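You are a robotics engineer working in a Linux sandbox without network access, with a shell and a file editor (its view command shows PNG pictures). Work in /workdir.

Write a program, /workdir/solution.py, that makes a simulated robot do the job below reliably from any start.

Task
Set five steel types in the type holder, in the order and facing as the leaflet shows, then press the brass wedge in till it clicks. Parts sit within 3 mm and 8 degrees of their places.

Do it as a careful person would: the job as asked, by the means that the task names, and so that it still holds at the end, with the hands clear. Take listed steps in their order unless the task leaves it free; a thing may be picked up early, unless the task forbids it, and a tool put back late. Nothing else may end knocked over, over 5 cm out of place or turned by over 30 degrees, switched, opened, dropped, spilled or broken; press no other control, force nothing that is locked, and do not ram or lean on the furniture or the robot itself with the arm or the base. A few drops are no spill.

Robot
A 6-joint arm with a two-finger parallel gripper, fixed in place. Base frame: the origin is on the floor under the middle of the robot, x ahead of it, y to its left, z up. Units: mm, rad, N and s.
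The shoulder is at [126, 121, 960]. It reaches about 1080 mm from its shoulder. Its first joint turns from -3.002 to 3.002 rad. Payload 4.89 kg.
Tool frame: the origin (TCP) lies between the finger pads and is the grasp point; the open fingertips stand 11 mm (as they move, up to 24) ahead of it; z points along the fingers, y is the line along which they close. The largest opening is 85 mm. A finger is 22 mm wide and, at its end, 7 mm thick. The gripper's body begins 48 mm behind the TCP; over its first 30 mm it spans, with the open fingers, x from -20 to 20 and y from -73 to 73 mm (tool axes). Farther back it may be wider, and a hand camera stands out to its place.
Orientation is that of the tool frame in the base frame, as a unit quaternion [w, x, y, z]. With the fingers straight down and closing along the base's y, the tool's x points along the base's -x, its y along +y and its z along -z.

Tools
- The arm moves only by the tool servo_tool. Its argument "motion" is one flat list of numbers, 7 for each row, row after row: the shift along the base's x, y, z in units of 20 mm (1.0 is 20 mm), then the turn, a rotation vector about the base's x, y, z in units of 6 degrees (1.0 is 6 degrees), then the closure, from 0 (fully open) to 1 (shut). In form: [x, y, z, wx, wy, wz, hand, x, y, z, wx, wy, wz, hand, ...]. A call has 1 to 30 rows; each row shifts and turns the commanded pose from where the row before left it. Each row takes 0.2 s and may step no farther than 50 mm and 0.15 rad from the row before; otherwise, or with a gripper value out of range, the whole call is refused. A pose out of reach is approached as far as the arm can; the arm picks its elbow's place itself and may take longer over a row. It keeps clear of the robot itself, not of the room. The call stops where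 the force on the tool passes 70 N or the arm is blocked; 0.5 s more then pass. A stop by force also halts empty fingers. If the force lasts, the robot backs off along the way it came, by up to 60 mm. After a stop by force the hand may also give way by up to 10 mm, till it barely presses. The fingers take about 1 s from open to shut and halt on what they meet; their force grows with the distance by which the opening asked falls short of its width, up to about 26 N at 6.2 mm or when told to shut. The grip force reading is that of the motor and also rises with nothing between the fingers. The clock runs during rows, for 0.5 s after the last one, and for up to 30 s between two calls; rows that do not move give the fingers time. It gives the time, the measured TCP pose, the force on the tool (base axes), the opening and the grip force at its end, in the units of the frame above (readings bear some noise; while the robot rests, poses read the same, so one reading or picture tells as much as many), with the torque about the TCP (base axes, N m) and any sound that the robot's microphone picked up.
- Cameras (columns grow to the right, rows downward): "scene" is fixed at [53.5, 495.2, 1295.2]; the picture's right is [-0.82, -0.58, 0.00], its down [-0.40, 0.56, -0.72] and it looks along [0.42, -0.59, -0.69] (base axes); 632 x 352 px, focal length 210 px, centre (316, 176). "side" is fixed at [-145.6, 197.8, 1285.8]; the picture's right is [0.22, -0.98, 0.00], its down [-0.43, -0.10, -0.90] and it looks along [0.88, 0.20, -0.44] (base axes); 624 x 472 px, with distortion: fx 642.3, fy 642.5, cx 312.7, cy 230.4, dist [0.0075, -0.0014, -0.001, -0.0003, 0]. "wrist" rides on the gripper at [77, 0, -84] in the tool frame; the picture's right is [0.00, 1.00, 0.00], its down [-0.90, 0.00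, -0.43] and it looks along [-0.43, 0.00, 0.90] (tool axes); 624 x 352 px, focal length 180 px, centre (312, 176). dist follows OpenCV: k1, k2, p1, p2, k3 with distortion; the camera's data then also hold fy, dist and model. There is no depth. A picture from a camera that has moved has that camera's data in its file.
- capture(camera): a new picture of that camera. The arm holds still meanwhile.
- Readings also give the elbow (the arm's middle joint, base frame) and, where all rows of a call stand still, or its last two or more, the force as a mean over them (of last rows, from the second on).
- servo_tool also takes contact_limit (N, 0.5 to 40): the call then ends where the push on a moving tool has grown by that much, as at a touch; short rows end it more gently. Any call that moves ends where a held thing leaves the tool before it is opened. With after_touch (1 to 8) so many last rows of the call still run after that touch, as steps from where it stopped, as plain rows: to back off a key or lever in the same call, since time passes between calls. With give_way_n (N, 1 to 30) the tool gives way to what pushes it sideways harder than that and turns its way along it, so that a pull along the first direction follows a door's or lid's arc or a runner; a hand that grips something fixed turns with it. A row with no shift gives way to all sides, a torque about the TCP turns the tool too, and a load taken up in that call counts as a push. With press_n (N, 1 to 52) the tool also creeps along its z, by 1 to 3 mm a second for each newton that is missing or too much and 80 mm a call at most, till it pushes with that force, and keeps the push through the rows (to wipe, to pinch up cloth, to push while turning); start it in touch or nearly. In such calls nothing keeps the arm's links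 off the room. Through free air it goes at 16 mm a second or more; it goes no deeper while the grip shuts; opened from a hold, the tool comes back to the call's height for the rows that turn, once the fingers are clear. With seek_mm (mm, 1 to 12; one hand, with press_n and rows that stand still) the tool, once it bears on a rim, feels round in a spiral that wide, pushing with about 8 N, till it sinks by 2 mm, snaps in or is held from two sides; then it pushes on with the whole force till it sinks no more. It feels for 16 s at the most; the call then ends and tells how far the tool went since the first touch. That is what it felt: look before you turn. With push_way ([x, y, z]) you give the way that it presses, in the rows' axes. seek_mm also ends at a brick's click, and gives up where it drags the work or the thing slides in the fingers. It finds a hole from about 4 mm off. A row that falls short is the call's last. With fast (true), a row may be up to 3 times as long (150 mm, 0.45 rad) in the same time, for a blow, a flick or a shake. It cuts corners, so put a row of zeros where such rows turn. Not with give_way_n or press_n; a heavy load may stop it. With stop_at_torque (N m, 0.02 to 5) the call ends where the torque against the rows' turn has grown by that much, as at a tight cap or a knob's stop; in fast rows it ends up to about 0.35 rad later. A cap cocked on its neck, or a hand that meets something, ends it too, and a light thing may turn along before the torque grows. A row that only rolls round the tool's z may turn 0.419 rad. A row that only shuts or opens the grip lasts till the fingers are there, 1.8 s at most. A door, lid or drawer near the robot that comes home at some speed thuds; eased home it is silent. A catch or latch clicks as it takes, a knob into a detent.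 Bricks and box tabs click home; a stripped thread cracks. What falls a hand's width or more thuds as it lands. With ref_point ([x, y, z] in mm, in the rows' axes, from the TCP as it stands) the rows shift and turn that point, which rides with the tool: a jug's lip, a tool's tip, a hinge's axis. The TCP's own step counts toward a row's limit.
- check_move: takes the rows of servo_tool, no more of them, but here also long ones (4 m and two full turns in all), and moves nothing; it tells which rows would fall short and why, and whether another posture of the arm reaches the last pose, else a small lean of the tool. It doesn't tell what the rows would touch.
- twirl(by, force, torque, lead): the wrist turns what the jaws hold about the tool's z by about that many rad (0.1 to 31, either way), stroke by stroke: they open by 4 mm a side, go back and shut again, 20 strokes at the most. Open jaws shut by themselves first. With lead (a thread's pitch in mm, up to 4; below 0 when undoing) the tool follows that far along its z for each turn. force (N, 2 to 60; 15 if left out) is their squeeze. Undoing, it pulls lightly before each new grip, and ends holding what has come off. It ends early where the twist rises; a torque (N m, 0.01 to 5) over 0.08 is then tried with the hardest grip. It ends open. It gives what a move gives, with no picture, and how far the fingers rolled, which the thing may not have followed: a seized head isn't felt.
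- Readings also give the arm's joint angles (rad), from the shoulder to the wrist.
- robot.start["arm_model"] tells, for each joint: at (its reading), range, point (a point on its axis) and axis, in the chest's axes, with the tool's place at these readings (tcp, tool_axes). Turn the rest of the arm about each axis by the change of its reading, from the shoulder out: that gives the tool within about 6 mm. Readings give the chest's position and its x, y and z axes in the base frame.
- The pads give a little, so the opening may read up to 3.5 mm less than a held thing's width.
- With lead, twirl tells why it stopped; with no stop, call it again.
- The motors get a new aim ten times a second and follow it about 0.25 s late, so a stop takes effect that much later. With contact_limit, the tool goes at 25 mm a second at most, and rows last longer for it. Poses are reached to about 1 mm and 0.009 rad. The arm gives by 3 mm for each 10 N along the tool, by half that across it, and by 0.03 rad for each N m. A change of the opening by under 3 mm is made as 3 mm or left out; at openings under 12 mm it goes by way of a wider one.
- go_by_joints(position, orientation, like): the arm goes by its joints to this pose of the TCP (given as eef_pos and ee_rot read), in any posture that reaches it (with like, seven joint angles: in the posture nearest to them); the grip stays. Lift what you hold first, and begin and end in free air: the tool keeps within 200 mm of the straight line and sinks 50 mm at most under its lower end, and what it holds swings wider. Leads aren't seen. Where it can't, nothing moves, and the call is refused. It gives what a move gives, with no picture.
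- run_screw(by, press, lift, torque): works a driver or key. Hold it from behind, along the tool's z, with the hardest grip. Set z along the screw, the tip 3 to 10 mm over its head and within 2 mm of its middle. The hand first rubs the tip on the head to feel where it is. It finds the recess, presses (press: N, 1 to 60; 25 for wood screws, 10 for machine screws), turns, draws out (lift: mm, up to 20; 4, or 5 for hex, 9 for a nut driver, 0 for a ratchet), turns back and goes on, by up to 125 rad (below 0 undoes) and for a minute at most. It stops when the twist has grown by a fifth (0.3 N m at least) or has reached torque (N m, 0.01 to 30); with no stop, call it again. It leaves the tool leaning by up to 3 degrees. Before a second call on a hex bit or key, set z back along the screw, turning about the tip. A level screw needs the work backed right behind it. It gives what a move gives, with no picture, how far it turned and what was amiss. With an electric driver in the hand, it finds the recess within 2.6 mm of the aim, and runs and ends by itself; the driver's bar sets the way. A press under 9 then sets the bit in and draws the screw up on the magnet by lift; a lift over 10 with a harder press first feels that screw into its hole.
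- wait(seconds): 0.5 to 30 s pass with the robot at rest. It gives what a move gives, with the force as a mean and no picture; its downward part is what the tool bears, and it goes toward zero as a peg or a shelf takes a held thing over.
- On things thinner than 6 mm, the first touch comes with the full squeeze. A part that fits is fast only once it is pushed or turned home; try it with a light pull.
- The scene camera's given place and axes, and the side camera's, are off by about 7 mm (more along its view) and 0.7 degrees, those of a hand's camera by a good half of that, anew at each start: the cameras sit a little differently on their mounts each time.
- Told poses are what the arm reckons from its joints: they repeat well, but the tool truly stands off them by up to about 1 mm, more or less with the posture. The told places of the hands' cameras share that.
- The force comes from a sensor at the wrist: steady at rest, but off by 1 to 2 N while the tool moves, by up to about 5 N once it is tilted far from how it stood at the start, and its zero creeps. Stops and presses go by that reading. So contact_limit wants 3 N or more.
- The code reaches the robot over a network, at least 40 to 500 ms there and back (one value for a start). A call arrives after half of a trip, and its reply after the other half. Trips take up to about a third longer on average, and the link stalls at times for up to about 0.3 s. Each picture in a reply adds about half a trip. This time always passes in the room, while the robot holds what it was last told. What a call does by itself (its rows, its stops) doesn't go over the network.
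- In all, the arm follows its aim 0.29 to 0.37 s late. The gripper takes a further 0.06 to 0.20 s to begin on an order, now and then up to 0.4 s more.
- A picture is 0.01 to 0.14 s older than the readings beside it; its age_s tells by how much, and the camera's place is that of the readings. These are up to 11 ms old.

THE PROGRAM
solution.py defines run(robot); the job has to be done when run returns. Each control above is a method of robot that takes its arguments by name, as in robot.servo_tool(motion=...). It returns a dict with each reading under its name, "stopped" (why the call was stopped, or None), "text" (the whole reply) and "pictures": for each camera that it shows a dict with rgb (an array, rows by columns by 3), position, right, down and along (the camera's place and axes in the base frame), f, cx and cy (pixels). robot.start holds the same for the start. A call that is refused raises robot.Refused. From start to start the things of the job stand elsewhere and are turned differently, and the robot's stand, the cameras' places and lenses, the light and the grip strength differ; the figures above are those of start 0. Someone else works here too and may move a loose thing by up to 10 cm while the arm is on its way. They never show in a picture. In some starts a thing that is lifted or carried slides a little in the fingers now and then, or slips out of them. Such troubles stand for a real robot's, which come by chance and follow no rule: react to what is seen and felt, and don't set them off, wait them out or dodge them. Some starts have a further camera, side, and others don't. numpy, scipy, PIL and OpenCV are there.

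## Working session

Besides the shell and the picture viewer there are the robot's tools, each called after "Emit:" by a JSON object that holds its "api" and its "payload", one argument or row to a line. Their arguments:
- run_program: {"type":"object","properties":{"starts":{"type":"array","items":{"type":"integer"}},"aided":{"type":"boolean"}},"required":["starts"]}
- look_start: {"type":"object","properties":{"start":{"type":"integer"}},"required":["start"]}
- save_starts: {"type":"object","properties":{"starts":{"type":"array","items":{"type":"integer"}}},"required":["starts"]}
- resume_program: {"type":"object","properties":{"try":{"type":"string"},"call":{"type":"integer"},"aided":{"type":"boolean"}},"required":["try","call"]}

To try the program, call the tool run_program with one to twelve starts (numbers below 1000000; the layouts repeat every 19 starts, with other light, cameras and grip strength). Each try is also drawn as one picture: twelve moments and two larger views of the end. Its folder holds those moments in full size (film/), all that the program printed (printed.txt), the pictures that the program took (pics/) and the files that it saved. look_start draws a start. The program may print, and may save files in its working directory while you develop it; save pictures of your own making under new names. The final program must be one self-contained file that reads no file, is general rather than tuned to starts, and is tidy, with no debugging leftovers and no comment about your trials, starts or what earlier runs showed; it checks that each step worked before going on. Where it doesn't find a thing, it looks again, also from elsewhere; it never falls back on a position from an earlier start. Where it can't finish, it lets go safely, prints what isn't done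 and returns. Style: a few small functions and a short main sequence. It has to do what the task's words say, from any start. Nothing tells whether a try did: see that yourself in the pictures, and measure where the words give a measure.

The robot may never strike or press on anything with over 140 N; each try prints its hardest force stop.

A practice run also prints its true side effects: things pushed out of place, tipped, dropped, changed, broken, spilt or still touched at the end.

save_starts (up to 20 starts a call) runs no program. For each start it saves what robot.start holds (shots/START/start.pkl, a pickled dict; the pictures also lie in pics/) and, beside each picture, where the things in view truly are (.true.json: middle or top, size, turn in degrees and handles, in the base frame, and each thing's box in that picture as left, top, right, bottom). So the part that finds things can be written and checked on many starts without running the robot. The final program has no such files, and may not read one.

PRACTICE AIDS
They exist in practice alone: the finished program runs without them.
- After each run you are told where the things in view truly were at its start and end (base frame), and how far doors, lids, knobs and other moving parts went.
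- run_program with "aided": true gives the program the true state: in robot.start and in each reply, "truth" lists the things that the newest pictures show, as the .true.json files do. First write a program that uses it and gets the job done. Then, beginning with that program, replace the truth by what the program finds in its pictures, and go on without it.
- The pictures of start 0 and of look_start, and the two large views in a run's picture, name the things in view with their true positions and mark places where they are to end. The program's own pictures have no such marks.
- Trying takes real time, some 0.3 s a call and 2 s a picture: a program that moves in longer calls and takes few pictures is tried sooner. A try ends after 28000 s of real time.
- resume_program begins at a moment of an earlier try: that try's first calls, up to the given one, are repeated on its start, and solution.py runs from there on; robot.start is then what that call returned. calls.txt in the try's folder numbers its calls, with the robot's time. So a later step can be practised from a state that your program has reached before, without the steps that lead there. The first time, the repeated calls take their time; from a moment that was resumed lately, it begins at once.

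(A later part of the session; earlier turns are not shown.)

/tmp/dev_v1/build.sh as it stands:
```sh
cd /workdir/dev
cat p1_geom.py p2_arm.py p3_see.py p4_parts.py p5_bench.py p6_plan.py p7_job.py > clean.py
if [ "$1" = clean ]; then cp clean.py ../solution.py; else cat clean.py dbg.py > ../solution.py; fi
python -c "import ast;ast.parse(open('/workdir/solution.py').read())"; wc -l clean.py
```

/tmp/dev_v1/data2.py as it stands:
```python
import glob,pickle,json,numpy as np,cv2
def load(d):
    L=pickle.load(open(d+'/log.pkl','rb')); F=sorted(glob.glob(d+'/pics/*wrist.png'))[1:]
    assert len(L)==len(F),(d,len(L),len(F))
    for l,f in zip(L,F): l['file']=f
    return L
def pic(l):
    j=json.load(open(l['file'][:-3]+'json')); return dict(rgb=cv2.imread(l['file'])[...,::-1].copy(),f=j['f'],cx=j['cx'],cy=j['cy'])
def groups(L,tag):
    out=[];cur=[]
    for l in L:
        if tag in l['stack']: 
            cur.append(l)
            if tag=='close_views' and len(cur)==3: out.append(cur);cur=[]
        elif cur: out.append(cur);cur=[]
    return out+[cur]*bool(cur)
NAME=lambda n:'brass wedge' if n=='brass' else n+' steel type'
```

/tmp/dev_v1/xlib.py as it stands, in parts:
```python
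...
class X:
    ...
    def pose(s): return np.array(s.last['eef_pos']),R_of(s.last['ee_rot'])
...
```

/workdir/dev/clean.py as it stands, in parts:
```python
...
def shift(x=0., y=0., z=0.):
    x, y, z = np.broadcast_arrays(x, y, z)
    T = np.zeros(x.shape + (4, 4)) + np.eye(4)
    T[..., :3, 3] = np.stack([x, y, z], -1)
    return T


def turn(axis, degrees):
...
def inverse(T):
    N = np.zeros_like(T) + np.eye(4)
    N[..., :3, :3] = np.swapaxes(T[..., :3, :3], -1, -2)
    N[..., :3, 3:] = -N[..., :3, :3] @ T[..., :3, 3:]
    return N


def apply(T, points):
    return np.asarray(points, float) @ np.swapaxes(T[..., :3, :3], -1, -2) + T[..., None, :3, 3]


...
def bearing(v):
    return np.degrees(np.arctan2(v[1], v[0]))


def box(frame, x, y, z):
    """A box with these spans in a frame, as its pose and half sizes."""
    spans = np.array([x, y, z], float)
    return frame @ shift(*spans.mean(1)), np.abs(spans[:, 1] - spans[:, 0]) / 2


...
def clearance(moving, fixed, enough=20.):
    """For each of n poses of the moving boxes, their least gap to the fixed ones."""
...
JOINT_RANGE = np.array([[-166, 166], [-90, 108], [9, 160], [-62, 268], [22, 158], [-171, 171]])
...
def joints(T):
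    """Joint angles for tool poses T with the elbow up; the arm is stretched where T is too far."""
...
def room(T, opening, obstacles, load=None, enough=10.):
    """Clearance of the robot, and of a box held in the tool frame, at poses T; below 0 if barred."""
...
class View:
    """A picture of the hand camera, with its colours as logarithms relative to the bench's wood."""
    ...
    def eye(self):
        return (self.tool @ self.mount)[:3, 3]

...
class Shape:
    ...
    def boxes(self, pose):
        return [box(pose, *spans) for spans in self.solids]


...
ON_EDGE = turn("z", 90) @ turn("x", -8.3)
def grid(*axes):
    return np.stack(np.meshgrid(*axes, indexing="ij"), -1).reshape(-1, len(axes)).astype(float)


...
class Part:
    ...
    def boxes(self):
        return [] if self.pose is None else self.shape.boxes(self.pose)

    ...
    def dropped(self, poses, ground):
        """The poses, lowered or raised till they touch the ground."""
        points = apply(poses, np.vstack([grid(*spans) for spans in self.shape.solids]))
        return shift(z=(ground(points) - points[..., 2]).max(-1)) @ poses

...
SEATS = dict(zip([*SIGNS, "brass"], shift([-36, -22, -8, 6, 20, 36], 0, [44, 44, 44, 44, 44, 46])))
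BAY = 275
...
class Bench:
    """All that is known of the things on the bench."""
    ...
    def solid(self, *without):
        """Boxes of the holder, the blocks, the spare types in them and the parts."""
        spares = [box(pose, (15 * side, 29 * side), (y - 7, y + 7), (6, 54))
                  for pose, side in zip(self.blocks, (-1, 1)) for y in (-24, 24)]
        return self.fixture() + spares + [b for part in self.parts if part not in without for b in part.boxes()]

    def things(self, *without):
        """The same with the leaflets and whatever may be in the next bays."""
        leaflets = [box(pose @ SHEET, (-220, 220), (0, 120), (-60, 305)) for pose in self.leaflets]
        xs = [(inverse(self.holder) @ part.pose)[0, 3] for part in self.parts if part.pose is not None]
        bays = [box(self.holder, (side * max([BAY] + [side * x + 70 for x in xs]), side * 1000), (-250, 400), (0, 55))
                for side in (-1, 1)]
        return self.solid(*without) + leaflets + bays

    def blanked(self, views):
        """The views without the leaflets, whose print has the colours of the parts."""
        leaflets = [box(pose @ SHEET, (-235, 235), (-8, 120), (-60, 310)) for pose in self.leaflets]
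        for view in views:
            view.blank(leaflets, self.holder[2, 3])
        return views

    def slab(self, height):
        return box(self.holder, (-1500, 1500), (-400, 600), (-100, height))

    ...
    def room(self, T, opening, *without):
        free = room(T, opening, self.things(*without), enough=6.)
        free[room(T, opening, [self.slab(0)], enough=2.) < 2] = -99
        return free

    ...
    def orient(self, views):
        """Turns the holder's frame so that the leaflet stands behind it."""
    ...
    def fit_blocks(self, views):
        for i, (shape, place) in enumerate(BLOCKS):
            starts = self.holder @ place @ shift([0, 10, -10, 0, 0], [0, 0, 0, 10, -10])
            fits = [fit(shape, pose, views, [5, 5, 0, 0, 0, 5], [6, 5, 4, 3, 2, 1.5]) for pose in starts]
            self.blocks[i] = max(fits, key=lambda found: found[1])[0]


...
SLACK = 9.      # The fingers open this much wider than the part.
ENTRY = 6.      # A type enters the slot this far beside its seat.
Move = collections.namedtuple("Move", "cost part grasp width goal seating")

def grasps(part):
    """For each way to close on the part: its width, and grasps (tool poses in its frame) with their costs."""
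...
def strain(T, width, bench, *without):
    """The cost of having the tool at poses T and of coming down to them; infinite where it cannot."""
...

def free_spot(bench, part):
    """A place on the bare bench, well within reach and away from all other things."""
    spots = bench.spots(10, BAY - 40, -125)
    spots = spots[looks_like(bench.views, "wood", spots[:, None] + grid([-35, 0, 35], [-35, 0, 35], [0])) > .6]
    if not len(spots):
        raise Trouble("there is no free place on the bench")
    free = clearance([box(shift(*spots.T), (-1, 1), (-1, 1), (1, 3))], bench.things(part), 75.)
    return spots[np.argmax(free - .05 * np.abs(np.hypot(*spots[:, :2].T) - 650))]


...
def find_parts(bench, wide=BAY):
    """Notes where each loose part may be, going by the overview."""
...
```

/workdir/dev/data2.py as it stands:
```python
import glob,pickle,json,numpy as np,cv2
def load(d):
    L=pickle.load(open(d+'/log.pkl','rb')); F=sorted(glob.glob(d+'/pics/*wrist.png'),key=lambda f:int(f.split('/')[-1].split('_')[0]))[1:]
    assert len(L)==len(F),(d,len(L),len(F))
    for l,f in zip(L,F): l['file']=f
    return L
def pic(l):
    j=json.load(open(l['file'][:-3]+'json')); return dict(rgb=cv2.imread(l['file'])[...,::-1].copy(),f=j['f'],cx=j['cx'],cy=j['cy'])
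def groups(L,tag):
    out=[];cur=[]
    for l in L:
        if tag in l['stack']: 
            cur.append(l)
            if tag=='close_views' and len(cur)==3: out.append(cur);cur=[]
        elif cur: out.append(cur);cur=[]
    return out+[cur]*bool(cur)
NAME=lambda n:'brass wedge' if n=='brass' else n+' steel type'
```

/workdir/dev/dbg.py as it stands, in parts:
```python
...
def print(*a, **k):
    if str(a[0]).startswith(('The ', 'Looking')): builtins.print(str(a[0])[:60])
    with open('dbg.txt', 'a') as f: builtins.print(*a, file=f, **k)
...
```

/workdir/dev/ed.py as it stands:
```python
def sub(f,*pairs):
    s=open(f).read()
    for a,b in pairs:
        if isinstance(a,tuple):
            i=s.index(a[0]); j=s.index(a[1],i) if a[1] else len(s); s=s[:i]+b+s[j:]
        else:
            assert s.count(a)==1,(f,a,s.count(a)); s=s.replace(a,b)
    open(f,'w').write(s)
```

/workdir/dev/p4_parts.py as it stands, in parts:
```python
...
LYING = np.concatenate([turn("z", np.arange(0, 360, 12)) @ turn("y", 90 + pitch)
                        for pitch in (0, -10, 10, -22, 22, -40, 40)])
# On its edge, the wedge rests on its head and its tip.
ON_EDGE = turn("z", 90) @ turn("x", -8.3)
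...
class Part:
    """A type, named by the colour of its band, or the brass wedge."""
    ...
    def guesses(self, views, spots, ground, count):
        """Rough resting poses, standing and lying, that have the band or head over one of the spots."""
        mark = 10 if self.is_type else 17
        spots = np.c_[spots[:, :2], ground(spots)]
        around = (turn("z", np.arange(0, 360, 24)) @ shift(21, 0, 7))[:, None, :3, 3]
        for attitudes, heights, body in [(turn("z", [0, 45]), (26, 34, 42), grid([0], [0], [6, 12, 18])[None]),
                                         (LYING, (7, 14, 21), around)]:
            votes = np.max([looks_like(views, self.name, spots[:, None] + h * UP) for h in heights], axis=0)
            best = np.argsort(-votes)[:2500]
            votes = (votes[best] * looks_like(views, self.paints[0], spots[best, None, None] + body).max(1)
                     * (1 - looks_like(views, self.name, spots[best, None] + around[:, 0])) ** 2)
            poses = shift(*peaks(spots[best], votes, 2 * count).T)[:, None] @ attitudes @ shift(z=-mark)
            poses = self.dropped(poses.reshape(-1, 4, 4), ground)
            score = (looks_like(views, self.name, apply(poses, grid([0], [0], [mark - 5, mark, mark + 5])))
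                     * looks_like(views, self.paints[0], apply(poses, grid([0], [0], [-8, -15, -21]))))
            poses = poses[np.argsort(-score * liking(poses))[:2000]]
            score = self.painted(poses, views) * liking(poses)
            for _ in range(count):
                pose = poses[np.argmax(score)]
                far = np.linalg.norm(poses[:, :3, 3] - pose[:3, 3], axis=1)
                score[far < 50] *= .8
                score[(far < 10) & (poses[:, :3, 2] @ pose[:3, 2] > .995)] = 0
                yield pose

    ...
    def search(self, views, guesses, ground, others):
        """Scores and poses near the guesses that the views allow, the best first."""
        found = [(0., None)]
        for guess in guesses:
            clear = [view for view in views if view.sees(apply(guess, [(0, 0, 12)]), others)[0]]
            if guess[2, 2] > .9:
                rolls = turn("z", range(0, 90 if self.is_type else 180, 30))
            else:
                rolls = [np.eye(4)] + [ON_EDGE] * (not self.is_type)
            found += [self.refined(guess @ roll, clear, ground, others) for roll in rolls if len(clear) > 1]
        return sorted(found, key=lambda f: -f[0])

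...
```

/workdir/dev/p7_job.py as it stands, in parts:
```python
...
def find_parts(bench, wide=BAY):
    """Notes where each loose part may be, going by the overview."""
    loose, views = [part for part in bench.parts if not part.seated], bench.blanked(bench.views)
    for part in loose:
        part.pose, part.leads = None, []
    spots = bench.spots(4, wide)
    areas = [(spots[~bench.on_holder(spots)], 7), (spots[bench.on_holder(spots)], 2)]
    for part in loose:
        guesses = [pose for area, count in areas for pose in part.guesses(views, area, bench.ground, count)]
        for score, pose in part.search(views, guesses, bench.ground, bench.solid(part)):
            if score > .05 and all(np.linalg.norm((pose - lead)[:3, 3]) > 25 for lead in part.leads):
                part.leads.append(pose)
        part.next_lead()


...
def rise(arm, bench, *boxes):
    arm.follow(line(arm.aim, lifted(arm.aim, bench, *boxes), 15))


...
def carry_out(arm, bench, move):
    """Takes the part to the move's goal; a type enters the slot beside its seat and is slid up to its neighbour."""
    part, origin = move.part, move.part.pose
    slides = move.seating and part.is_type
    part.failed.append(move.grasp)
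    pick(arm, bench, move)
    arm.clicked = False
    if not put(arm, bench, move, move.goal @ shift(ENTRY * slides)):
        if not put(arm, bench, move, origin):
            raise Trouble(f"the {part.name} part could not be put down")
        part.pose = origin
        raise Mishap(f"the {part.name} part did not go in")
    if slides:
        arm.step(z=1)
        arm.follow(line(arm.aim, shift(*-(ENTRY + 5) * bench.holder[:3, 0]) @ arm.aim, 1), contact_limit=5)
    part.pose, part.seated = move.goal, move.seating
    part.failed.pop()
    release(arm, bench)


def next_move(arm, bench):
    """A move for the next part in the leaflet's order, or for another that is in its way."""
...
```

```bash
cd /workdir; sh rep.sh 019 | cut -c1-900; cat runs/019_start112/dbg.txt | cut -c1-150 | head -70; nproc
```

```text
start105 9 moves:  go False [ -0.8 21.7 -25.5 18.4 21.1 46.2] [-117. -9. 121. 143. 74. -23.] | part slipped out. | OK | END t 706.4 pics 88 cpu 87 
start106 14 moves: part slipped out. | part slipped out. | part slipped out. | part slipped out. |  in hand err [ 2.3 0.7 -4.7] tilt 3 yaw 180.0 w 21.9 pic 144 |  sink 27.2 [ 3.1 0.1 -0.5] |  sink 27.4 [ 2.2 -0.6 -0.8] |  sink 27.2 [ 3. -0.3 -0.2] |  sink 27.3 [ 2.4 -0.5 -0.7] |  sink 5.6 [ 2.2 -0.3 -2.1] | OK | END t 1312.6 pics 148 cpu 133 
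start107 7 moves: OK | END t 566.8 pics 65 cpu 52 
start108 8 moves: OK | END t 625.0 pics 70 cpu 55 
start109 24 moves: part slipped out. | fingers missed the green part | part slipped out. | part slipped out. | part slipped out. |  TRUTH moved wedge block [ 49.7 104.9 11.8] -> [ 51.7 104.9 11.8] 3.0 0 pic 120 | part slipped out. | part slipped out. | found red e16.1 brass e0.3 |  inspect False red e16.1 score 0.09 [-43.1 -20.4 27. ] pic 187 | found red e11.7 brass e0.4 |  inspect False red e11.7 score 0.09 [-43.5 -24.9 27. ] pic 202 | found red e15.8 brass e0.6 |  inspect False red e15.8 score 0.09 [-41.4 -20.8 27. ] pic 217 | found red e16.6 brass e0.4 |  inspect False red e16.6 score 0.09 [-41. -20. 27.] pic 232 |  inspect True red e16.3 score 0.11 [-40.7 -20.4 27. ] pic 247 |  in hand err [ 3.9 -0.1 16.8] tilt 119 yaw -150.0 w 13.9 pic 248 |  sink -7.5 [-1.2 -4.6 -2.6] | part slipped out. | part slipped out. |  in hand err [ 6.9 0.1 -7.9] tilt 6 yaw 28.0 w 13.9 pic 286 |  sink 8.1 [
start110 6 moves: OK | END t 607.8 pics 60 cpu 49 
start111 6 moves: OK | END t 543.4 pics 60 cpu 50 
start112 27 moves: part slipped out. |  plan None white | part slipped out. | part slipped out. | fingers met something at the  | fingers met something at the  | fingers met something at the  | fingers met something at the  | fingers met something at the  | fingers met something at the  | fingers met something at the  | fingers met something at the  | fingers met something at the  | fingers met something at the  | fingers met something at the  | fingers met something at the  | fingers met something at the  | fingers met something at the  | fingers met something at the  | fingers met something at the  | fingers met something at the  | fingers met something at the  | fingers met something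 at the  |  sink 28.8 [-0.6 -1.5 -0.2] |  sink 27.5 [-0.4 -0.9 -0.4] |  plan None white | The job is not done: the white part cann | END t 2965.4 pics 368 cpu 709 
start113 7 moves:  sink 3.9 [2.2 1. 1.7] |  TRUTH moved red steel type [22.3 -0. 44.2] -> [20.3 -0. 44.2] 0.0 0 pic 62 | OK | END t 577.1 pics 65 cpu 49 
holder [779.3 453.5 745. ] -1.0 pics 4 t 24.1
  found white e1.4 blue e1.6 green e1.6 yellow e1.4 red e1.9 brass e1.3
survey 12 [779.4 452.9 741.4] 0.0 mount [ 0.2  0.9 -2.7  0.1  0.2 -0.1] cpu 32
  inspect True white e1.4 score 0.33 yaw err -0 [-8.2 75.1 24. ] pic 19
  plan white seat=True cost -2.4 w14 tilt 0/0 tip [-0.  0.  3.] goal [-36.   0.  44.] cpu 1
  REPLY 147.6 stopped in row 6: the held thing left the tool; the commande {}
Looking again: the part slipped out.
  found white e2.2 blue e1.5 green e1.7 yellow e1.4 red e1.9 brass e1.1
  inspect True white e2.3 score 0.40  [-22.  110.7   7. ] pic 35
  plan white seat=False cost -2.4 w14 tilt 0/0 tip [  4.   0. -12.] goal [-225.  -95.    7.] cpu 1
  in hand err [3.1 0.2 0.7] tilt 94 yaw -178.0 w 14.1 pic 37
    sink 2.1 [0.  0.5 1. ]
  inspect True white e1.4 score 0.29  [-224.1  -95.8    7. ] pic 40
  plan None white
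  inspect True green e1.5 score 0.28 yaw err -1 [-159.  -131.2   24. ] pic 43
  plan green seat=False cost -3.0 w14 tilt 0/0 tip [  0.  -0. -11.] goal [-125. -125.   24.] cpu 5
  in hand err [ 0.6  0.2 -1. ] tilt 0 yaw 0.0 w 14.1 pic 45
    sink -0.2 [-0.8  0.  -0. ]
  inspect True white e1.5 score 0.32  [-224.  -96.    7.] pic 48
  plan white seat=False cost 0.1 w14 tilt 20/70 tip [ 1.   0.  -0.2] goal [-215. -125.   24.] cpu 1
  REPLY 408.6 stopped in row 7: the held thing left the tool; the commande {}
Looking again: the part slipped out.
  found white e1.4 blue e1.7 green e1.9 yellow e1.4 red e1.9 brass e1.1
  inspect True white e1.7 score 0.38  [-202.6 -110.3    7. ] pic 64
  plan white seat=False cost 1.5 w14 tilt 40/50 tip [-2.3  0.  -8.9] goal [-215. -125.   24.] cpu 1
  REPLY 535.2 stopped in row 21: the held thing left the tool; the command {}
Looking again: the part slipped out.
  found white e2.1 blue e1.7 green e2.0 yellow e1.4 red e2.1 brass e1.1
  inspect True white e1.9 score 0.35  [-276.6  -94.4    7. ] pic 79
  plan white seat=False cost 0.9 w14 tilt 60/30 tip [ -4.8   0.  -12.7] goal [-225. -115.   24.] cpu 1
Looking again: the fingers met something at the white part.
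  found white e1.8 blue e1.7 green e1.8 yellow e1.4 red e1.8 brass e1.1
  inspect True white e1.7 score 0.37  [-276.4  -94.5    7. ] pic 94
  plan white seat=False cost 1.5 w14 tilt 40/50 tip [-2.3  0.  -8.9] goal [-225. -115.   24.] cpu 1
Looking again: the fingers met something at the white part.
  found white e2.0 blue e1.6 green e1.9 yellow e1.4 red e2.0 brass e1.1
  inspect True white e1.8 score 0.35  [-276.5  -94.4    7. ] pic 109
  plan white seat=False cost 1.6 w14 tilt 20/70 tip [ 1.   0.  -0.2] goal [-225. -115.   24.] cpu 1
Looking again: the fingers met something at the white part.
  found white e1.6 blue e1.6 green e1.9 yellow e1.4 red e1.9 brass e1.1
  inspect True white e1.8 score 0.37  [-276.4  -94.4    7. ] pic 124
  plan white seat=False cost 2.4 w14 tilt 60/30 tip [ -4.8   0.  -12.7] goal [-225. -115.   24.] cpu 1
Looking again: the fingers met something at the white part.
  found white e2.1 blue e1.7 green e1.8 yellow e1.5 red e1.8 brass e1.1
  inspect True white e1.7 score 0.36  [-276.4  -94.4    7. ] pic 139
  plan white seat=False cost 3.0 w14 tilt 40/50 tip [-2.3  0.  -8.9] goal [-225. -115.   24.] cpu 1
Looking again: the fingers met something at the white part.
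  found white e1.9 blue e1.7 green e1.9 yellow e1.4 red e1.8 brass e1.1
  inspect True white e1.7 score 0.37  [-276.3  -94.5    7. ] pic 154
  plan white seat=False cost 3.0 w14 tilt 40/50 tip [-2.3  0.  -8.9] goal [-225. -115.   24.] cpu 1
Looking again: the fingers met something at the white part.
  found white e2.0 blue e1.8 green e1.8 yellow e1.4 red e2.0 brass e1.1
  inspect True white e1.7 score 0.35  [-276.3  -94.5    7. ] pic 169
  plan white seat=False cost 3.1 w14 tilt 20/70 tip [ 1.   0.  -0.2] goal [-225. -115.   24.] cpu 1
Looking again: the fingers met something at the white part.
  found white e2.0 blue e1.6 green e2.0 yellow e1.4 red e1.7 brass e1.1
  inspect True white e1.7 score 0.37  [-276.3  -94.4    7. ] pic 184
  plan white seat=False cost 3.9 w14 tilt 60/30 tip [ -4.8   0.  -12.7] goal [-225. -115.   24.] cpu 1
Looking again: the fingers met something at the white part.
  found white e1.6 blue e1.8 green e2.0 yellow e1.4 red e1.7 brass e1.1
  inspect True white e1.8 score 0.36  [-276.4  -94.5    7. ] pic 199
  plan white seat=False cost 4.5 w14 tilt 40/50 tip [-2.3  0.  -8.9] goal [-225. -115.   24.] cpu 1
Looking again: the fingers met something at the white part.
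  found white e2.2 blue e1.8 green e1.9 yellow e1.4 red e1.9 brass e1.1
  inspect True white e1.7 score 0.35  [-276.2  -94.2    7. ] pic 214
  plan white seat=False cost 4.5 w14 tilt 40/50 tip [-2.3  0.  -8.9] goal [-225. -115.   24.] cpu 1
Looking again: the fingers met something at the white part.
  found white e1.8 blue e1.9 green e1.9 yellow e1.4 red e2.1 brass e1.1
  inspect True white e1.7 score 0.35  [-276.3  -94.3    7. ] pic 229
  plan white seat=False cost 4.6 w14 tilt 20/70 tip [ 1.   0.  -0.2] goal [-225. -115.   24.] cpu 1
2
```

```bash
cd /workdir/dev; cat t12.py t14.py; python - <<'E'
import pickle
b=pickle.load(open('benches.pkl','rb')) if 0 else None
E
```

```text
exec(open('clean.py').read())
import pickle,sys
np.set_printoptions(precision=1,suppress=True,linewidth=170)
cal=pickle.load(open('cal.pkl','rb')); LF=pickle.load(open('LF.pkl','rb')); saved=pickle.load(open('benches.pkl','rb'))
st=int(sys.argv[1]); H=cal[st][0]; b=Bench(H); b.leaflets=[LF[st]]+[H@shift(x,175) for x in(-475,-900,520)]; b.blocks=saved[st][0]
for p,P in zip(b.parts,saved[st][1]): p.pose=P
w=b.parts[-1]; print(H[:3,3]); print(inverse(H)@w.pose); print((inverse(H)@LF[st])[:3,3],bearing((inverse(H)@LF[st])[:,0]))
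for p in b.parts[:-1]: p.pose=H@SEATS[p.name]
for width,G,c in grasps(w):
    T=w.pose@G; q=joints(T); lim=(q>JOINT_RANGE[:,0])&(q<JOINT_RANGE[:,1])
    print(width,len(G),'joints ok',lim.mean(0),lim.all(1).sum(),'table',(room(T,width,[b.slab(0)],enough=2.)>=2).sum(), 'both',(b.room(T,width,w)>1.4).sum(),(b.room(T,width+SLACK,w)>1.4).sum(), np.isfinite(strain(T,width,b,w)).sum())
    ok=room(T,width,[b.slab(0)],enough=2.)>=2
    if ok.any():
      for i,o in enumerate(b.things(w)):
        r=room(T[ok],width+SLACK,[o])
        if (r<1.4).any(): print('   ',i,apply(inverse(H),[o[0][:3,3]])[0],o[1],(r<1.4).sum(),r.max())
for width,G,c in grasps(w):
    T=w.pose@G; ok=room(T,width,[b.slab(0)],enough=2.)>=2
    tl=np.degrees(np.arccos(-T[:,2,2]))
    for i in np.flatnonzero(ok)[:45:3]:
        print(width,round(tl[i]),apply(G[i],[(0,0,fingertip(width))])[0],[ (b.room(shift(z=h)@T[i:i+1],o,w)[0].round(1)) for h,o in [(0,width),(0,width+9),(25,width+9),(55,width+9),(90,width+9)]], joints(T[i])[2].round())
exec(open('clean.py').read())
from data2 import *
import sys,time,os
names=os.environ.get('N','').split()
for d in sys.argv[1:]:
    L=load(d); G=groups(L,'overview')
    if not G: continue
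    View.mount=L[-1]['mount']; b=Bench(L[-1]['holder']); t0=time.time()
    for gi,g in enumerate(G[:int(os.environ.get('G',1))]):
        V=[View(pic(l),l['tool']) for l in g]
        if gi==0: b.orient(V); b.fit_blocks(V)
        b.blanked(V); out=d[8:]+':'
        for p in b.parts: p.pose=None
        for p in b.parts:
            if names and p.name not in names or NAME(p.name) not in g[-1]['truth']: continue
            c=np.array(g[-1]['truth'][NAME(p.name)]['centre'])
            if abs(c[2]-785)<3 and np.linalg.norm(c[:2]-b.holder[:2,3])<40: continue
            sp=b.spots(4); oh=b.on_holder(sp); F=sorted(p.search(V,sp[~oh],b.ground,b.solid(p),7)+p.search(V,sp[oh],b.ground,b.solid(p),2),key=lambda m:-m[0]); p.pose=F[0][1]
            T=[s for s,P in F if P is not None and np.linalg.norm(P[:3,3]-c)<4]; N=[s for s,P in F if P is not None and np.linalg.norm(P[:3,3]-c)>25]
            out+=f" {p.name[:2]} {max(T,default=0):.2f}/{max(N,default=0):.2f}"+'!'*int(max(T,default=0)<F[0][0])
        print(out.replace('0.','.'),round(time.time()-t0),flush=True)
```

```bash
cd /workdir/dev; cp -r ../dev /tmp/dev_bak1 2>/dev/null; python - <<'E'
from ed import sub
sub('p6_plan.py',
(('def free_spot(',None),'''def free_spots(bench, part):
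    """Up to three places on the bare bench, well within reach and away from all other things, the best first."""
    spots = bench.spots(10, BAY - 90, -135)
    free = clearance([box(shift(*spots.T), (-1, 1), (-1, 1), (1, 3))], bench.things(part), 75.)
    bare = looks_like(bench.views, "wood", spots[:, None] + grid([-30, 0, 30], [-30, 0, 30], [0])) > .6
    found = []
    for i in np.argsort(.05 * np.abs(np.hypot(*spots[:, :2].T) - 650) - free):
        if bare[i] and free[i] > 30 and all(np.linalg.norm(spots[i] - other) > 70 for other in found):
            found.append(spots[i])
    return [shift(*spot) @ turn("z", np.arange(0, 360, 60)) for spot in found[:3]]


def onward_goals(bench, part, aside):
    """Sets of poses to bring the part to, the best first: its seat, then handier attitudes to take it up from."""
    upright, upper = part.pose[2, 2] > .99, np.argmax(np.abs(part.pose[2, :3]))
    if not aside and (upright or not part.is_type):
        yield True, bench.holder @ SEATS[part.name] @ turn("z", [0] if part.is_type else [0, 180])
    for places in free_spots(bench, part):
        if part.is_type and not upright:
            yield False, part.dropped(places, bench.ground)
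        if not part.is_type and upper != 0:
            yield False, part.dropped(np.concatenate([places @ turn("y", a) for a in (-90, 90)]), bench.ground)
    if not part.is_type and upper == 1 and not aside:
        yield False, bench.blocks[2] @ shift(z=32) @ turn("z", [0, 90, 180, 270])


def level_goals(bench, part):
    """Poses at the free places in which the part has the same side up as now."""
    upper = np.argmax(np.abs(part.pose[2, :3]))
    level = [turn("y", -90), turn("x", 90), np.eye(4)][upper] @ turn("yxx"[upper], 180 * (part.pose[2, upper] < 0))
    return [(False, [pose]) for places in free_spots(bench, part) for pose in part.dropped(places @ level, bench.ground)]


def moves(bench, part, goals, failed):
    """The best move to each set of goals that can be reached; grasps like those that failed cost more."""
    picks = []
    for width, G, cost in grasps(part):
        cost = cost + strain(part.pose @ G, width, bench, part)
        for grasp in failed:
            alike = np.sum(G[:, :3, :3] * grasp[:3, :3], axis=1)
            cost = cost + (alike.sum(1) > 2.9) + 1.5 * (np.abs(alike[:, 1]) > .9)
        best = np.argsort(cost)[:min(np.isfinite(cost).sum(), 1500)]
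        picks.append((width, G[best], cost[best]))
    for is_seat, poses in goals:
        found = []
        for goal, (width, G, cost) in itertools.product(poses, picks):
            usable = np.abs(G[:, 1, 1]) > .9 if is_seat else np.abs((goal @ G)[:, 2, 1]) < .2
            total = cost[usable] + strain(goal @ G[usable], width, bench, part)
            if is_seat:
                total[bench.room(goal @ shift(ENTRY + 2, 0, -3) @ G[usable], width, part) < 0] = np.inf
            if np.isfinite(total).any():
                found.append(Move(total.min(), part, G[usable][np.argmin(total)], width, goal, is_seat))
        if found:
            yield min(found, key=lambda move: move.cost)


def headway(bench, part, aside=False, failed=()):
    """The first easy move that brings the part nearer to its seat, or else the least hard; None if there is none."""
    hard = []
    for move in moves(bench, part, onward_goals(bench, part, aside), failed):
        if move.cost < EASY:
            return move
        hard.append(move)
    return min(hard, key=lambda move: move.cost, default=None)


def plan(bench, part, aside=False):
    """The part's next move: onward, or else to a place from which that is easy, or only out of the way."""
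    origin, direct = part.pose, headway(bench, part, aside, part.failed)
    if direct and direct.cost < EASY:
        return direct
    for move in moves(bench, part, level_goals(bench, part), part.failed):
        if aside:
            if np.linalg.norm((move.goal - origin)[:2, 3]) > 40:
                return move
            continue
        part.pose = move.goal
        after, part.pose = headway(bench, part), origin
        if after and after.cost < EASY:
            return move
    return direct
'''),
('Move = collections','EASY = 4.       # A move that costs more than this is made only for want of a better.\nMove = collections'))
sub('p5_bench.py',
(('        bays = [box(','        return self.solid(*without) + leaflets'),
'''        bays = [box(self.holder, (side * max([BAY] + [side * x + gap for x in xs]), side * 1000), (-250, 400), (0, high))
                for side in (-1, 1) for gap, high in [(20, 34), (70, 55)]]
'''))
sub('p7_job.py',
('''    part.pose, part.leads = None, []
    rise(arm, bench, bulk''','''    part.pose, part.leads, part.failed = None, [], []
    rise(arm, bench, bulk'''),
('''        part.pose = origin
        raise''','''        part.pose, part.failed = origin, [move.grasp]
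        raise'''),
('''    part.failed.pop()
''',''))
E
sh build.sh; awk 'length>120' clean.py
cat > t27.py <<'E'
exec(open('clean.py').read())
import pickle,sys,time
np.set_printoptions(precision=0,suppress=True,linewidth=170)
cal=pickle.load(open('cal.pkl','rb')); LF=pickle.load(open('LF.pkl','rb')); saved=pickle.load(open('benches.pkl','rb'))
looks_like=lambda v,p,pts: np.ones(len(pts))
locate=lambda *a: None
def case(seed):
    rng=np.random.default_rng(seed); st=seed%19
    H=cal[st][0]; b=Bench(H); b.leaflets=[LF[st]]+[H@shift(x,175) for x in(-475,-900,520)]; b.blocks=saved[st][0]
    for p,P in zip(b.parts,saved[st][1]): p.pose=P
    k=rng.integers(6); p=b.parts[k]
    for q in b.parts[:k]: q.pose,q.seated=H@SEATS[q.name],True
    sp=b.spots(4,262,-190); sp=sp[apply(inverse(H),sp)[:,1]<150]
    while True:
        att=turn('z',rng.uniform(0,360))@(np.eye(4) if p.is_type and rng.random()<.15 else turn('y',90))
        if not p.is_type and rng.random()<.3: att=att@ON_EDGE
        P=shift(*sp[rng.integers(len(sp))])@att; P=p.dropped(P[None],lambda x:0*x[...,0]+H[2,3])[0]
        if clearance(p.shape.boxes(P[None]),b.solid(p)+b.things(p)[-8:-4])[0]>1: p.pose=P; return b,p
if __name__=='__main__':
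  for seed in range(*map(int,sys.argv[1:4])):
    b,p=case(seed); rel=inverse(b.holder)@p.pose; out=f"{seed} L{seed%19} {p.name} {rel[:3,3]} a{bearing(rel[:,2]):.0f}:"; t=time.time()
    for i in range(7):
        try: m=next_move(None,b)
        except Trouble: out+=' FAIL'; break
        kind='S' if m.seating else 'u' if abs(m.goal[2,:3]-m.part.pose[2,:3]).max()>.5 else 'r'
        out+=f" {kind}{'' if m.part is p else '('+m.part.name[:2]+')'}{m.cost:.1f}"
        m.part.pose=m.goal@turn('z',90*np.random.randint(4)*(m.part.is_type and m.goal[2,2]>.99))
        if m.seating: break
    else: out+=' LOOP'
    print(out,f'{time.time()-t:.0f}s',flush=True)
E
export OMP_NUM_THREADS=1 OPENBLAS_NUM_THREADS=1
(timeout 560 python t27.py 0 200 2 > /tmp/m0.txt 2>&1 &) ; timeout 560 python t27.py 1 200 2 > /tmp/m1.txt 2>&1; cat /tmp/m0.txt /tmp/m1.txt | wc -l; cat /tmp/m0.txt /tmp/m1.txt | grep -E 'FAIL|LOOP|Error| r|\(' | head -50
```

```text
1255 clean.py
        bays = [box(self.holder, (side * max([BAY] + [side * x + gap for x in xs]), side * 1000), (-250, 400), (0, high))
    return [(False, [pose]) for places in free_spots(bench, part) for pose in part.dropped(places @ level, bench.ground)]
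22
0 L0 brass [  78. -166.    7.] a6: r-2.0 S3.1 2s
Traceback (most recent call last):
KeyError: 2
1 L1 green [   6. -178.   24.] a0: r(ye)-2.7 S-0.6 4s
3 L3 red [-218. -122.    7.] a85: u0.1 S-0.7 2s
5 L5 red [-118.  -46.   24.] a0: S-0.7 2s
7 L7 brass [-114.  -78.    7.] a81: r-2.0 S2.9 2s
Traceback (most recent call last):
KeyError: 11
```

```bash
cd /workdir/dev; export OMP_NUM_THREADS=1 OPENBLAS_NUM_THREADS=1; cat > t28.py <<'E'
exec(open('clean.py').read())
from data2 import *
import sys
out={}
for d in sorted(glob.glob('../runs/01[89]_start*')):
    st=int(d.split('start')[1])%19
    if st%2!=int(sys.argv[1]): continue
    L=load(d); View.mount=L[-1]['mount']; b=Bench(L[-1]['holder'])
    g=groups(L,'overview')[0]
    b.views=[View(pic(l),l['tool']) for l in g]; b.orient(b.views); b.fit_blocks(b.views); find_parts(b)
    err=[round(np.linalg.norm(p.pose[:3,3]-g[-1]['truth'][NAME(p.name)]['centre']),1) for p in b.parts]
    out[st]=(b.holder,b.leaflets,b.blocks,[p.pose for p in b.parts]); print(st,max(err),len(free_spots(b,b.parts[0])),flush=True)
pickle.dump(out,open(f'lay{sys.argv[1]}.pkl','wb'))
E
(python t28.py 0 > /tmp/m0.txt 2>&1 &) ; timeout 560 python t28.py 1 > /tmp/m1.txt 2>&1; sleep 30; cat /tmp/m0.txt /tmp/m1.txt | tr '\n' ';'
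```

```text
6 1.3 3;8 1.4 3;0 3.6 3;2 1.0 3;4 1.4 3;10 0.7 3;12 0.9 3;14 1.1 3;16 1.3 3;5 0.8 3;7 1.9 3;9 0.7 3;1 2.6 3;3 1.5 3;11 0.9 3;13 1.9 3;15 1.7 3;17 1.9 3;
```

```bash
cd /workdir/dev; export OMP_NUM_THREADS=1 OPENBLAS_NUM_THREADS=1; cat /tmp/m0.txt | tail -1; python - <<'E'
from ed import sub
sub('t27.py',("cal=pickle.load(open('cal.pkl','rb')); LF=pickle.load(open('LF.pkl','rb')); saved=pickle.load(open('benches.pkl','rb'))","LAY={**pickle.load(open('lay0.pkl','rb')),**pickle.load(open('lay1.pkl','rb'))}"),
(("    H=cal[st][0]","    k=rng"),"""    H,lf,bl,ps=LAY[st]; b=Bench(H); b.leaflets=lf; b.blocks=bl
    for p,P in zip(b.parts,ps): p.pose=P
"""))
E
(timeout 560 python t27.py 0 400 2 > /tmp/m0.txt 2>&1 &) ; timeout 560 python t27.py 1 400 2 > /tmp/m1.txt 2>&1; cat /tmp/m0.txt /tmp/m1.txt | wc -l; cat /tmp/m0.txt /tmp/m1.txt | grep -cE ' r-?[0-9]';  cat /tmp/m0.txt /tmp/m1.txt | grep -E 'FAIL|LOOP|Error' | head -50
```

```text
18 1.0 3
379
131
14 L14 white [170.  98.   7.] a130: FAIL 1s
82 L6 red [258.  46.   7.] a-52: FAIL 0s
92 L16 green [50. 54.  7.] a27: r(ye)-2.4 FAIL 3s
120 L6 blue [182.  98.   7.] a21: r(re)-3.0 FAIL 4s
140 L7 yellow [ 86. -42.   7.] a-136: FAIL 1s
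146 L13 brass [154. 102.   7.] a137: FAIL 0s
158 L6 green [242. 138.   7.] a-80: r(re)-3.0 FAIL 3s
174 L3 green [218.  22.   7.] a-60: r(br)0.2 FAIL 2s
234 L6 green [154. 102.   7.] a162: r(re)-3.0 FAIL 4s
272 L6 white [234.  42.   7.] a126: r(bl)-3.0 FAIL 4s
288 L3 blue [106.  90.   7.] a-45: r(br)0.2 FAIL 2s
310 L6 white [246. 118.   7.] a-114: r(bl)-3.0 FAIL 4s
316 L12 white [258.  -6.   7.] a19: r(re)-3.0 FAIL 4s
330 L7 yellow [250. 122.   7.] a-28: FAIL 0s
336 L13 green [230.  50.   7.] a119: r(re)-3.0 FAIL 4s
41 L3 yellow [234. 150.  24.] a0: r(br)0.2 FAIL 2s
51 L13 green [230. -42.   7.] a111: r(re)-3.0 FAIL 4s
79 L3 white [218. -30.   7.] a26: r(br)0.2 FAIL 3s
101 L6 blue [230.  14.   7.] a129: r(re)-3.0 FAIL 4s
145 L12 yellow [246. -18.   7.] a75: FAIL 0s
183 L12 brass [234.  26.   7.] a-35: FAIL 0s
185 L14 blue [238.  42.   7.] a138: FAIL 1s
205 L15 yellow [210. 134.   7.] a82: r(re)-3.0 FAIL 4s
239 L11 red [-258.  142.    7.] a88: FAIL 1s
241 L13 green [ 42. 150.   7.] a153: r(re)-3.0 FAIL 4s
269 L3 brass [134. 110.  10.] a-42: FAIL 1s
363 L2 white [234. -14.   7.] a-33: r(bl)-3.0 FAIL 3s
```

```bash
cd /workdir/dev; export OMP_NUM_THREADS=1 OPENBLAS_NUM_THREADS=1; cat /tmp/m0.txt /tmp/m1.txt | grep -v FAIL | awk '{k=($3=="brass")?"brass":"type"; s=$0; sub(/.*:/,"",s); gsub(/-?[0-9.]+s?/,"",s); gsub(/\([a-z]+\)/,"o",s); print k,s}' | sort | uniq -c | sort -rn | head -20; cat > t29.py <<'E'
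import sys; seeds=sys.argv[1:]; __name__='x'
exec(open('t27.py').read())
for s in seeds:
    b,p=case(int(s)); H=b.holder; print(s,p.name,'holder',H[:3,3],round(b.heading),'r',np.hypot(*(p.pose[:2,3]-[60,0])).round(),'leaf',(inverse(H)@b.leaflets[0])[:2,3])
    for width,G,c in grasps(p):
        T=p.pose@G; q=joints(T); lim=((q>JOINT_RANGE[:,0])&(q<JOINT_RANGE[:,1])).all(1); tab=room(T,width,[b.slab(0)],enough=2.)>=2
        st=np.isfinite(strain(T,width,b,p)); bad=[(i,int((room(T[tab],width+SLACK,[o])<1.4).sum())) for i,o in enumerate(b.things(p))] if tab.any() else []
        print('  w',width,len(G),'joint',lim.sum(),'table',tab.sum(),'room',(b.room(T,width+SLACK,p)>1.4).sum(),'strain',st.sum(),[(i-len(b.things(p)) if i>20 else i,n) for i,n in bad if n>.3*tab.sum()])
E
python t29.py 14 92 120 140 146 234 288 269 241 79 363 2>&1 | cut -c1-160
```

```text
    135 type  u S 
     88 type  r u S 
     43 type  S 
     24 brass  r S 
     17 brass  S 
      9 brass  u S 
      8 type  ro u S 
      7 brass  r u S 
      6 type  ro S 
      6 type  r S 
      5 type  ro r u S 
      2 type  ro ro u S 
      1 type  ro ro S 
      1 type  ro r S 
14 white holder [630. 453. 740.] 0 r 923.0 leaf [ 50. 160.]
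  w 14 4966 joint 1338 table 228 room 126 strain 0 []
  w 48 2516 joint 1177 table 73 room 0 strain 0 [(11, 73), (20, 59)]
92 green holder [630. 503. 739.] 0 r 833.0 leaf [ 90. 156.]
  w 14 4966 joint 1714 table 273 room 0 strain 0 [(0, 255), (3, 193), (5, 184), (9, 132), (13, 151), (14, 169), (15, 89)]
  w 48 2516 joint 2382 table 142 room 0 strain 0 [(0, 135), (3, 83), (14, 112), (15, 112)]
120 blue holder [780. 453. 741.] 0 r 1057.0 leaf [-30. 228.]
  w 14 4966 joint 427 table 31 room 0 strain 0 [(0, 16), (2, 15), (3, 19), (4, 15), (9, 14), (11, 11), (20, 31), (-22, 15), (-21, 16), (-13, 11), (-12, 13)]
  w 48 2516 joint 0 table 0 room 0 strain 0 []
140 yellow holder [630. 453. 742.] 0 r 774.0 leaf [ 90. 200.]
  w 14 4966 joint 3886 table 629 room 0 strain 0 [(0, 599), (2, 336), (5, 336), (8, 577)]
  w 48 2516 joint 2516 table 144 room 0 strain 0 [(11, 144)]
146 brass holder [680. 553. 742.] 0 r 1014.0 leaf [ 30. 180.]
  w 22 3046 joint 0 table 0 room 0 strain 0 []
  w 52 2258 joint 646 table 2 room 0 strain 0 [(11, 2), (20, 2)]
234 green holder [780. 453. 741.] 0 r 1036.0 leaf [-30. 228.]
  w 14 4966 joint 0 table 0 room 0 strain 0 []
  w 48 2516 joint 288 table 3 room 0 strain 0 [(20, 3)]
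288 blue holder [680. 502. 741.] 0 r 937.0 leaf [-30. 228.]
  w 14 4966 joint 0 table 0 room 0 strain 0 []
  w 48 2516 joint 1142 table 53 room 0 strain 0 [(11, 53), (12, 44), (14, 19), (15, 53), (16, 53)]
269 brass holder [680. 502. 741.] 0 r 972.0 leaf [-30. 228.]
  w 14 5070 joint 0 table 0 room 0 strain 0 []
  w 52 2250 joint 928 table 0 room 4 strain 0 []
241 green holder [680. 553. 742.] 0 r 966.0 leaf [ 30. 180.]
  w 14 4966 joint 0 table 0 room 0 strain 0 []
  w 48 2516 joint 1034 table 43 room 0 strain 0 [(12, 43), (15, 43), (16, 43)]
79 white holder [680. 502. 741.] 0 r 962.0 leaf [-30. 228.]
  w 14 4966 joint 1027 table 133 room 0 strain 0 [(11, 91), (19, 133), (-18, 55)]
  w 48 2516 joint 0 table 0 room 0 strain 0 []
363 white holder [780. 453. 740.] 0 r 1050.0 leaf [ -0. 216.]
  w 14 4966 joint 0 table 0 room 0 strain 0 []
  w 48 2516 joint 206 table 3 room 0 strain 0 [(11, 3), (19, 3), (-2, 2)]
```

```bash
cd /workdir/runs; python - <<'E'
import glob,re
n=0;runs=0
for d in sorted(glob.glob('01[3-9]_start*')):
    try: T=open(d+'/dbg.txt').read().split('\n')
    except: continue
    runs+=1; out=[]
    for i,l in enumerate(T):
        if 'slipped' in l:
            pl=[k for k in range(i) if ' plan ' in T[k] and 'goal' in T[k]][-1]; name=T[pl].split()[1]
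            ins=[k for k in range(pl) if 'inspect True '+name in T[k]]; nx=[k for k in range(i,len(T)) if 'inspect True '+name in T[k]]
            g=lambda s:','.join(str(round(float(x))) for x in s[s.rindex('[')+1:s.rindex(']')].split())
            if ins and nx: out.append(f"{name[:2]} {g(T[ins[-1]]).rsplit(',',1)[0]}>{g(T[pl]).rsplit(',',1)[0]}={g(T[nx[0]])}"); n+=1
    if out: print(d[4:],'; '.join(out))
print(runs,n)
E
```

```text
start18 wh -53,118>-36,0=-50,101,24; re -241,28>20,0=-242,28,24
start26 ye -85,-145>6,0=-80,-139,24; ye -80,-139>6,0=-58,-132,7; re -139,103>20,0=-54,55,24; re -54,55>20,0=20,72,7; br -73,-116>36,0=-72,-116,7; br -72,-116>36,0=-60,-113,7
start3 gr 112,-98>-8,0=104,-70,7; ye -49,116>6,0=-26,123,7; br 21,-55>-165,-105=-164,-88,11; br 52,104>36,0=52,107,49; br 52,106>36,0=95,56,7; br 95,56>-165,-105=-161,-102,7
start22 gr 112,-97>-8,0=81,-77,7; gr 81,-77>-165,-105=-166,-104,24
start37 ye 227,-133>6,0=201,-146,7; ye 201,-146>-195,-125=143,-166,7
start42 wh -194,-105>-195,-105=-168,-116,7; wh 85,-125>85,-125=85,-120,7; wh 85,-120>-195,-105=-199,-105,7; wh -199,-105>-195,-125=-197,-76,7; ye -42,145>6,0=-1,79,24; br -94,-115>36,0=-96,-115,7
start48 bl -34,-31>-185,-105=-75,-48,7; wh -78,85>-36,0=-58,92,7; bl -75,-48>-185,-105=-179,-101,7
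start67 gr -10,34>-95,-115=-16,62,7; gr -16,62>-95,-115=-17,61,7; gr -17,61>-95,-115=-19,74,7; gr -94,-113>-8,0=-80,-95,24; gr -80,-95>-8,0=-86,-96,24
start101 bl -90,76>-22,0=-45,55,24
start102 wh -177,-105>-36,0=-30,0,44; br -189,107>-75,-115=-196,126,7
start95 bl -25,30>-225,-105=-48,59,7; wh -139,-150>-36,0=-139,-149,24; bl -48,59>-185,-105=-153,-72,7; ye -18,-94>6,0=-14,-96,24
start96 wh 127,116>-36,0=137,138,7; wh 137,138>-205,-95=-223,-95,7; wh -223,-95>-215,-105=-277,-144,7; wh -277,-144>-215,-105=-241,-87,24; wh -241,-87>-36,0=-200,-64,24; gr 28,-116>-8,0=19,-82,7
start98 wh -112,132>-36,0=-127,170,7; wh -164,-105>-165,-105=-208,-67,7; wh -208,-67>-165,-105=-144,-133,7; gr 112,-97>-8,0=111,-92,24; br 24,-53>-165,-105=20,-51,9
start105 bl -186,-105>-22,0=-186,-107,24
start106 wh 139,-118>-36,0=129,-89,7; ye -28,95>6,0=6,64,7; br 31,-93>36,0=111,-73,8; br 111,-73>50,105=94,24,7
start109 gr -171,110>-8,0=-181,94,7; gr -277,100>-165,-105=-269,91,7; ye -15,99>6,0=-16,99,24; ye -16,99>6,0=-1,87,7; re -166,-104>20,0=-34,-31,32; re -34,-31>-165,-105=-41,-20,27; re -172,-97>-165,-105=-151,-136,7; re -151,-136>-165,-105=-157,-102,7; re -169,-98>20,0=-189,-116,7
start112 wh -8,75>-36,0=-22,111,7; wh -224,-96>-215,-125=-203,-110,7; wh -203,-110>-215,-125=-277,-94,7
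50 67
```

```bash
cd /workdir/dev; export OMP_NUM_THREADS=1 OPENBLAS_NUM_THREADS=1; cat /tmp/m0.txt /tmp/m1.txt | grep brass | grep -v FAIL | sed 's/.*://' | sed 's/ [0-9]*s$//' | tr '\n' ';' | cut -c1-900; echo; python - <<'E'
from ed import sub
sub('t27.py',
("        P=shift(*sp[rng.integers(len(sp))])@att;","        f=rng.random()**2; c=(1-f)*P0+f*(H@SEATS[p.name])[:3,3]+rng.normal(0,25,3)\n        P=shift(*c)@att;"),
("    sp=b.spots(4,262,-190); sp=sp[apply(inverse(H),sp)[:,1]<150]\n","    P0=p.pose[:3,3]\n"))
E
(timeout 560 python t27.py 0 500 2 > /tmp/m0.txt 2>&1 &) ; timeout 560 python t27.py 1 500 2 > /tmp/m1.txt 2>&1; cat /tmp/m0.txt /tmp/m1.txt | wc -l; cat /tmp/m0.txt /tmp/m1.txt | grep -cE ' r-?[0-9]';  cat /tmp/m0.txt /tmp/m1.txt | grep -E 'FAIL|LOOP|Error' | head -50
```

```text
 r-2.0 S3.1; r-2.0 S3.1; u-0.0 S-1.5; S3.3; S2.9; r-2.0 S3.1; r-0.4 S2.9; u-0.0 S-2.2; r2.6 S3.1; S3.3; r-1.7 u0.3 S-2.2; r-0.3 S2.8; r0.8 S3.3; S3.1; S3.1; u-0.0 S-2.2; r-2.0 S2.9; r-2.6 u0.3 S-2.2; u-0.0 S-1.5; r-2.0 S2.9; S3.1; r-2.6 u0.3 S-0.3; r-2.0 S3.1; u-0.0 S-2.2; S3.1; r-1.0 S2.9; r1.1 S3.1; r-0.4 S2.9; r-2.0 S2.9; r1.1 S3.1; r5.7 S3.1; r-0.4 S3.3; S3.3; r1.5 u0.3 S-2.2; S3.3; r-2.4 u0.3 S-0.9; S3.3; S3.3; S3.3; S3.3; S3.3; S3.1; r-2.0 S3.1; u-0.0 S-0.9; r-2.0 S2.8; r-0.6 S2.9; r1.6 S3.1; r-2.0 S3.1; r-1.6 u0.3 S-2.2; u0.1 S-0.9; u0.1 S-2.2; r-1.5 u0.3 S-2.2; S3.1; u0.1 S-2.2; r-2.0 S3.1; S3.3; r-0.2 S3.3;

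398
133
160 L8 white [99. 29.  7.] a-103: r(gr)-2.9 r(ye)-3.0 FAIL 10s
350 L8 green [44. 58.  7.] a162: r(br)-0.6 r(ye)-3.0 FAIL 10s
269 L3 brass [60. 54. 10.] a161: FAIL 1s
315 L11 yellow [33. 59.  7.] a-43: FAIL 1s
345 L3 blue [106. 106.   7.] a142: r(br)0.2 FAIL 2s
```

```bash
cd /workdir/dev; export OMP_NUM_THREADS=1 OPENBLAS_NUM_THREADS=1; python - <<'E'
from ed import sub
sub('p6_plan.py',('EASY = 4. ','EASY = 5.5'),('BAY - 90, -135','BAY - 90, -125'),
('''    return [(False, [pose]) for places in free_spots(bench, part) for pose in part.dropped(places @ level, bench.ground)]
''','''    return [(False, part.dropped(place[None] @ level, bench.ground))
            for places in free_spots(bench, part) for place in places]
'''))
sub('p5_bench.py',
(('        bays = [box(','        return self.solid(*without) + leaflets'),
'''        bays = [box(self.holder, (side * max([BAY] + [side * x + gap for x in xs]), side * 1000), (-250, 400), (0, top))
                for side in (-1, 1) for gap, top in [(20, 34), (70, 55)]]
'''))
sub('p4_parts.py',
(('LYING = ','# On its edge'),'''LYING, LEANING = (np.concatenate([turn("z", np.arange(0, 360, 12)) @ turn("y", tilt) for tilt in tilts])
                  for tilts in [(90, 80, 100, 68, 112, 50, 130), (15, 26, 37)])
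'''),
('''        for attitudes, heights, body in [(turn("z", [0, 45]), (26, 34, 42), grid([0], [0], [6, 12, 18])[None]),
                                         (LYING, (7, 14, 21), around)]:
''','''        for attitudes, heights, body in [(turn("z", [0, 45]), (26, 34, 42), grid([0], [0], [6, 12, 18])[None]),
                                         (LEANING, (26, 34, 42), around * [.5, .5, 2]), (LYING, (7, 14, 21), around)]:
'''),
('if guess[2, 2] > .9:','if guess[2, 2] > .99:'),
('"""Rough resting poses, standing and lying, that','"""Rough resting poses, standing, leaning and lying, that'))
E
sh build.sh; awk 'length>120' clean.py
cat > t25.py <<'E'
exec(open('clean.py').read())
from data2 import *
import sys,re
np.set_printoptions(precision=1,suppress=True)
for d in sys.argv[1:]:
    L=load(d); View.mount=L[-1]['mount']; b=Bench(L[-1]['holder'])
    V=[View(pic(l),l['tool']) for l in groups(L,'overview')[0]]; b.orient(V); b.fit_blocks(V); out=d[8:]
    for name,e,sc,n in re.findall(r'inspect \w+ (\w+) e(\S+) score (\S+).*pic (\d+)',open(d+'/dbg.txt').read())[:30]:
        g=L[int(n)-3:int(n)]; t=g[-1]['truth'][NAME(name)]; c=np.array(t['centre']); V=b.blanked([View(pic(l),l['tool']) for l in g]); p=Part(name)
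        spots=c+grid(np.arange(-24,25,3),np.arange(-24,25,3),[0])+[1,1,0]
        F=p.search(V,p.guesses(V,spots,b.ground,3),b.ground,b.solid()); s,P=F[0]; tilt=np.degrees(np.arccos(min(P[2,2],1)))
        odd=np.linalg.norm(P[:3,3]-c)>2.5 or abs(tilt-t['tilt'])>4 or s<.8*float(sc) or 3<t['tilt']<85
        rival=max([q for q,Q in F if Q is not None and abs(np.degrees(np.arccos(min(Q[2,2],1)))-tilt)>4]+[0])/s
        out+=f" {name[:2]}{n}:{sc}>{s:.2f}(e{np.linalg.norm(P[:3,3]-c):.0f} t{tilt:.0f}/{t['tilt']})" if odd else f' r{rival:.2f}' if rival>.8 else '.'
    print(out.replace('0.','.'),flush=True)
E
(timeout 570 python t25.py ../runs/018_start{95,96,97,98,99,100,101,102} > /tmp/m0.txt 2>&1 &) ; timeout 570 python t25.py ../runs/019_start{109,106,105,107,108,110,111,113} > /tmp/m1.txt 2>&1; cat /tmp/m0.txt /tmp/m1.txt
```

```text
1256 clean.py
018_start95............
018_start96...............
018_start97.......
018_start98........... br127:.27>.27(e0 t82/82) br145:.28>.28(e0 t82/82) br150:.33>.33(e0 t82/82).
018_start99..........
018_start10......
018_start101........
019_start109............... re187:.09>.25(e1 t27/28) re202:.09>.28(e1 t28/28) re217:.09>.26(e1 t28/28) re232:.09>.24(e1 t27/28) re247:.11>.26(e1 t28/28)........
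019_start106........... br121:.23>.23(e2 t82/82)..
019_start105.........
019_start107.......
019_start108........
019_start11......
019_start111......
019_start113.......
```

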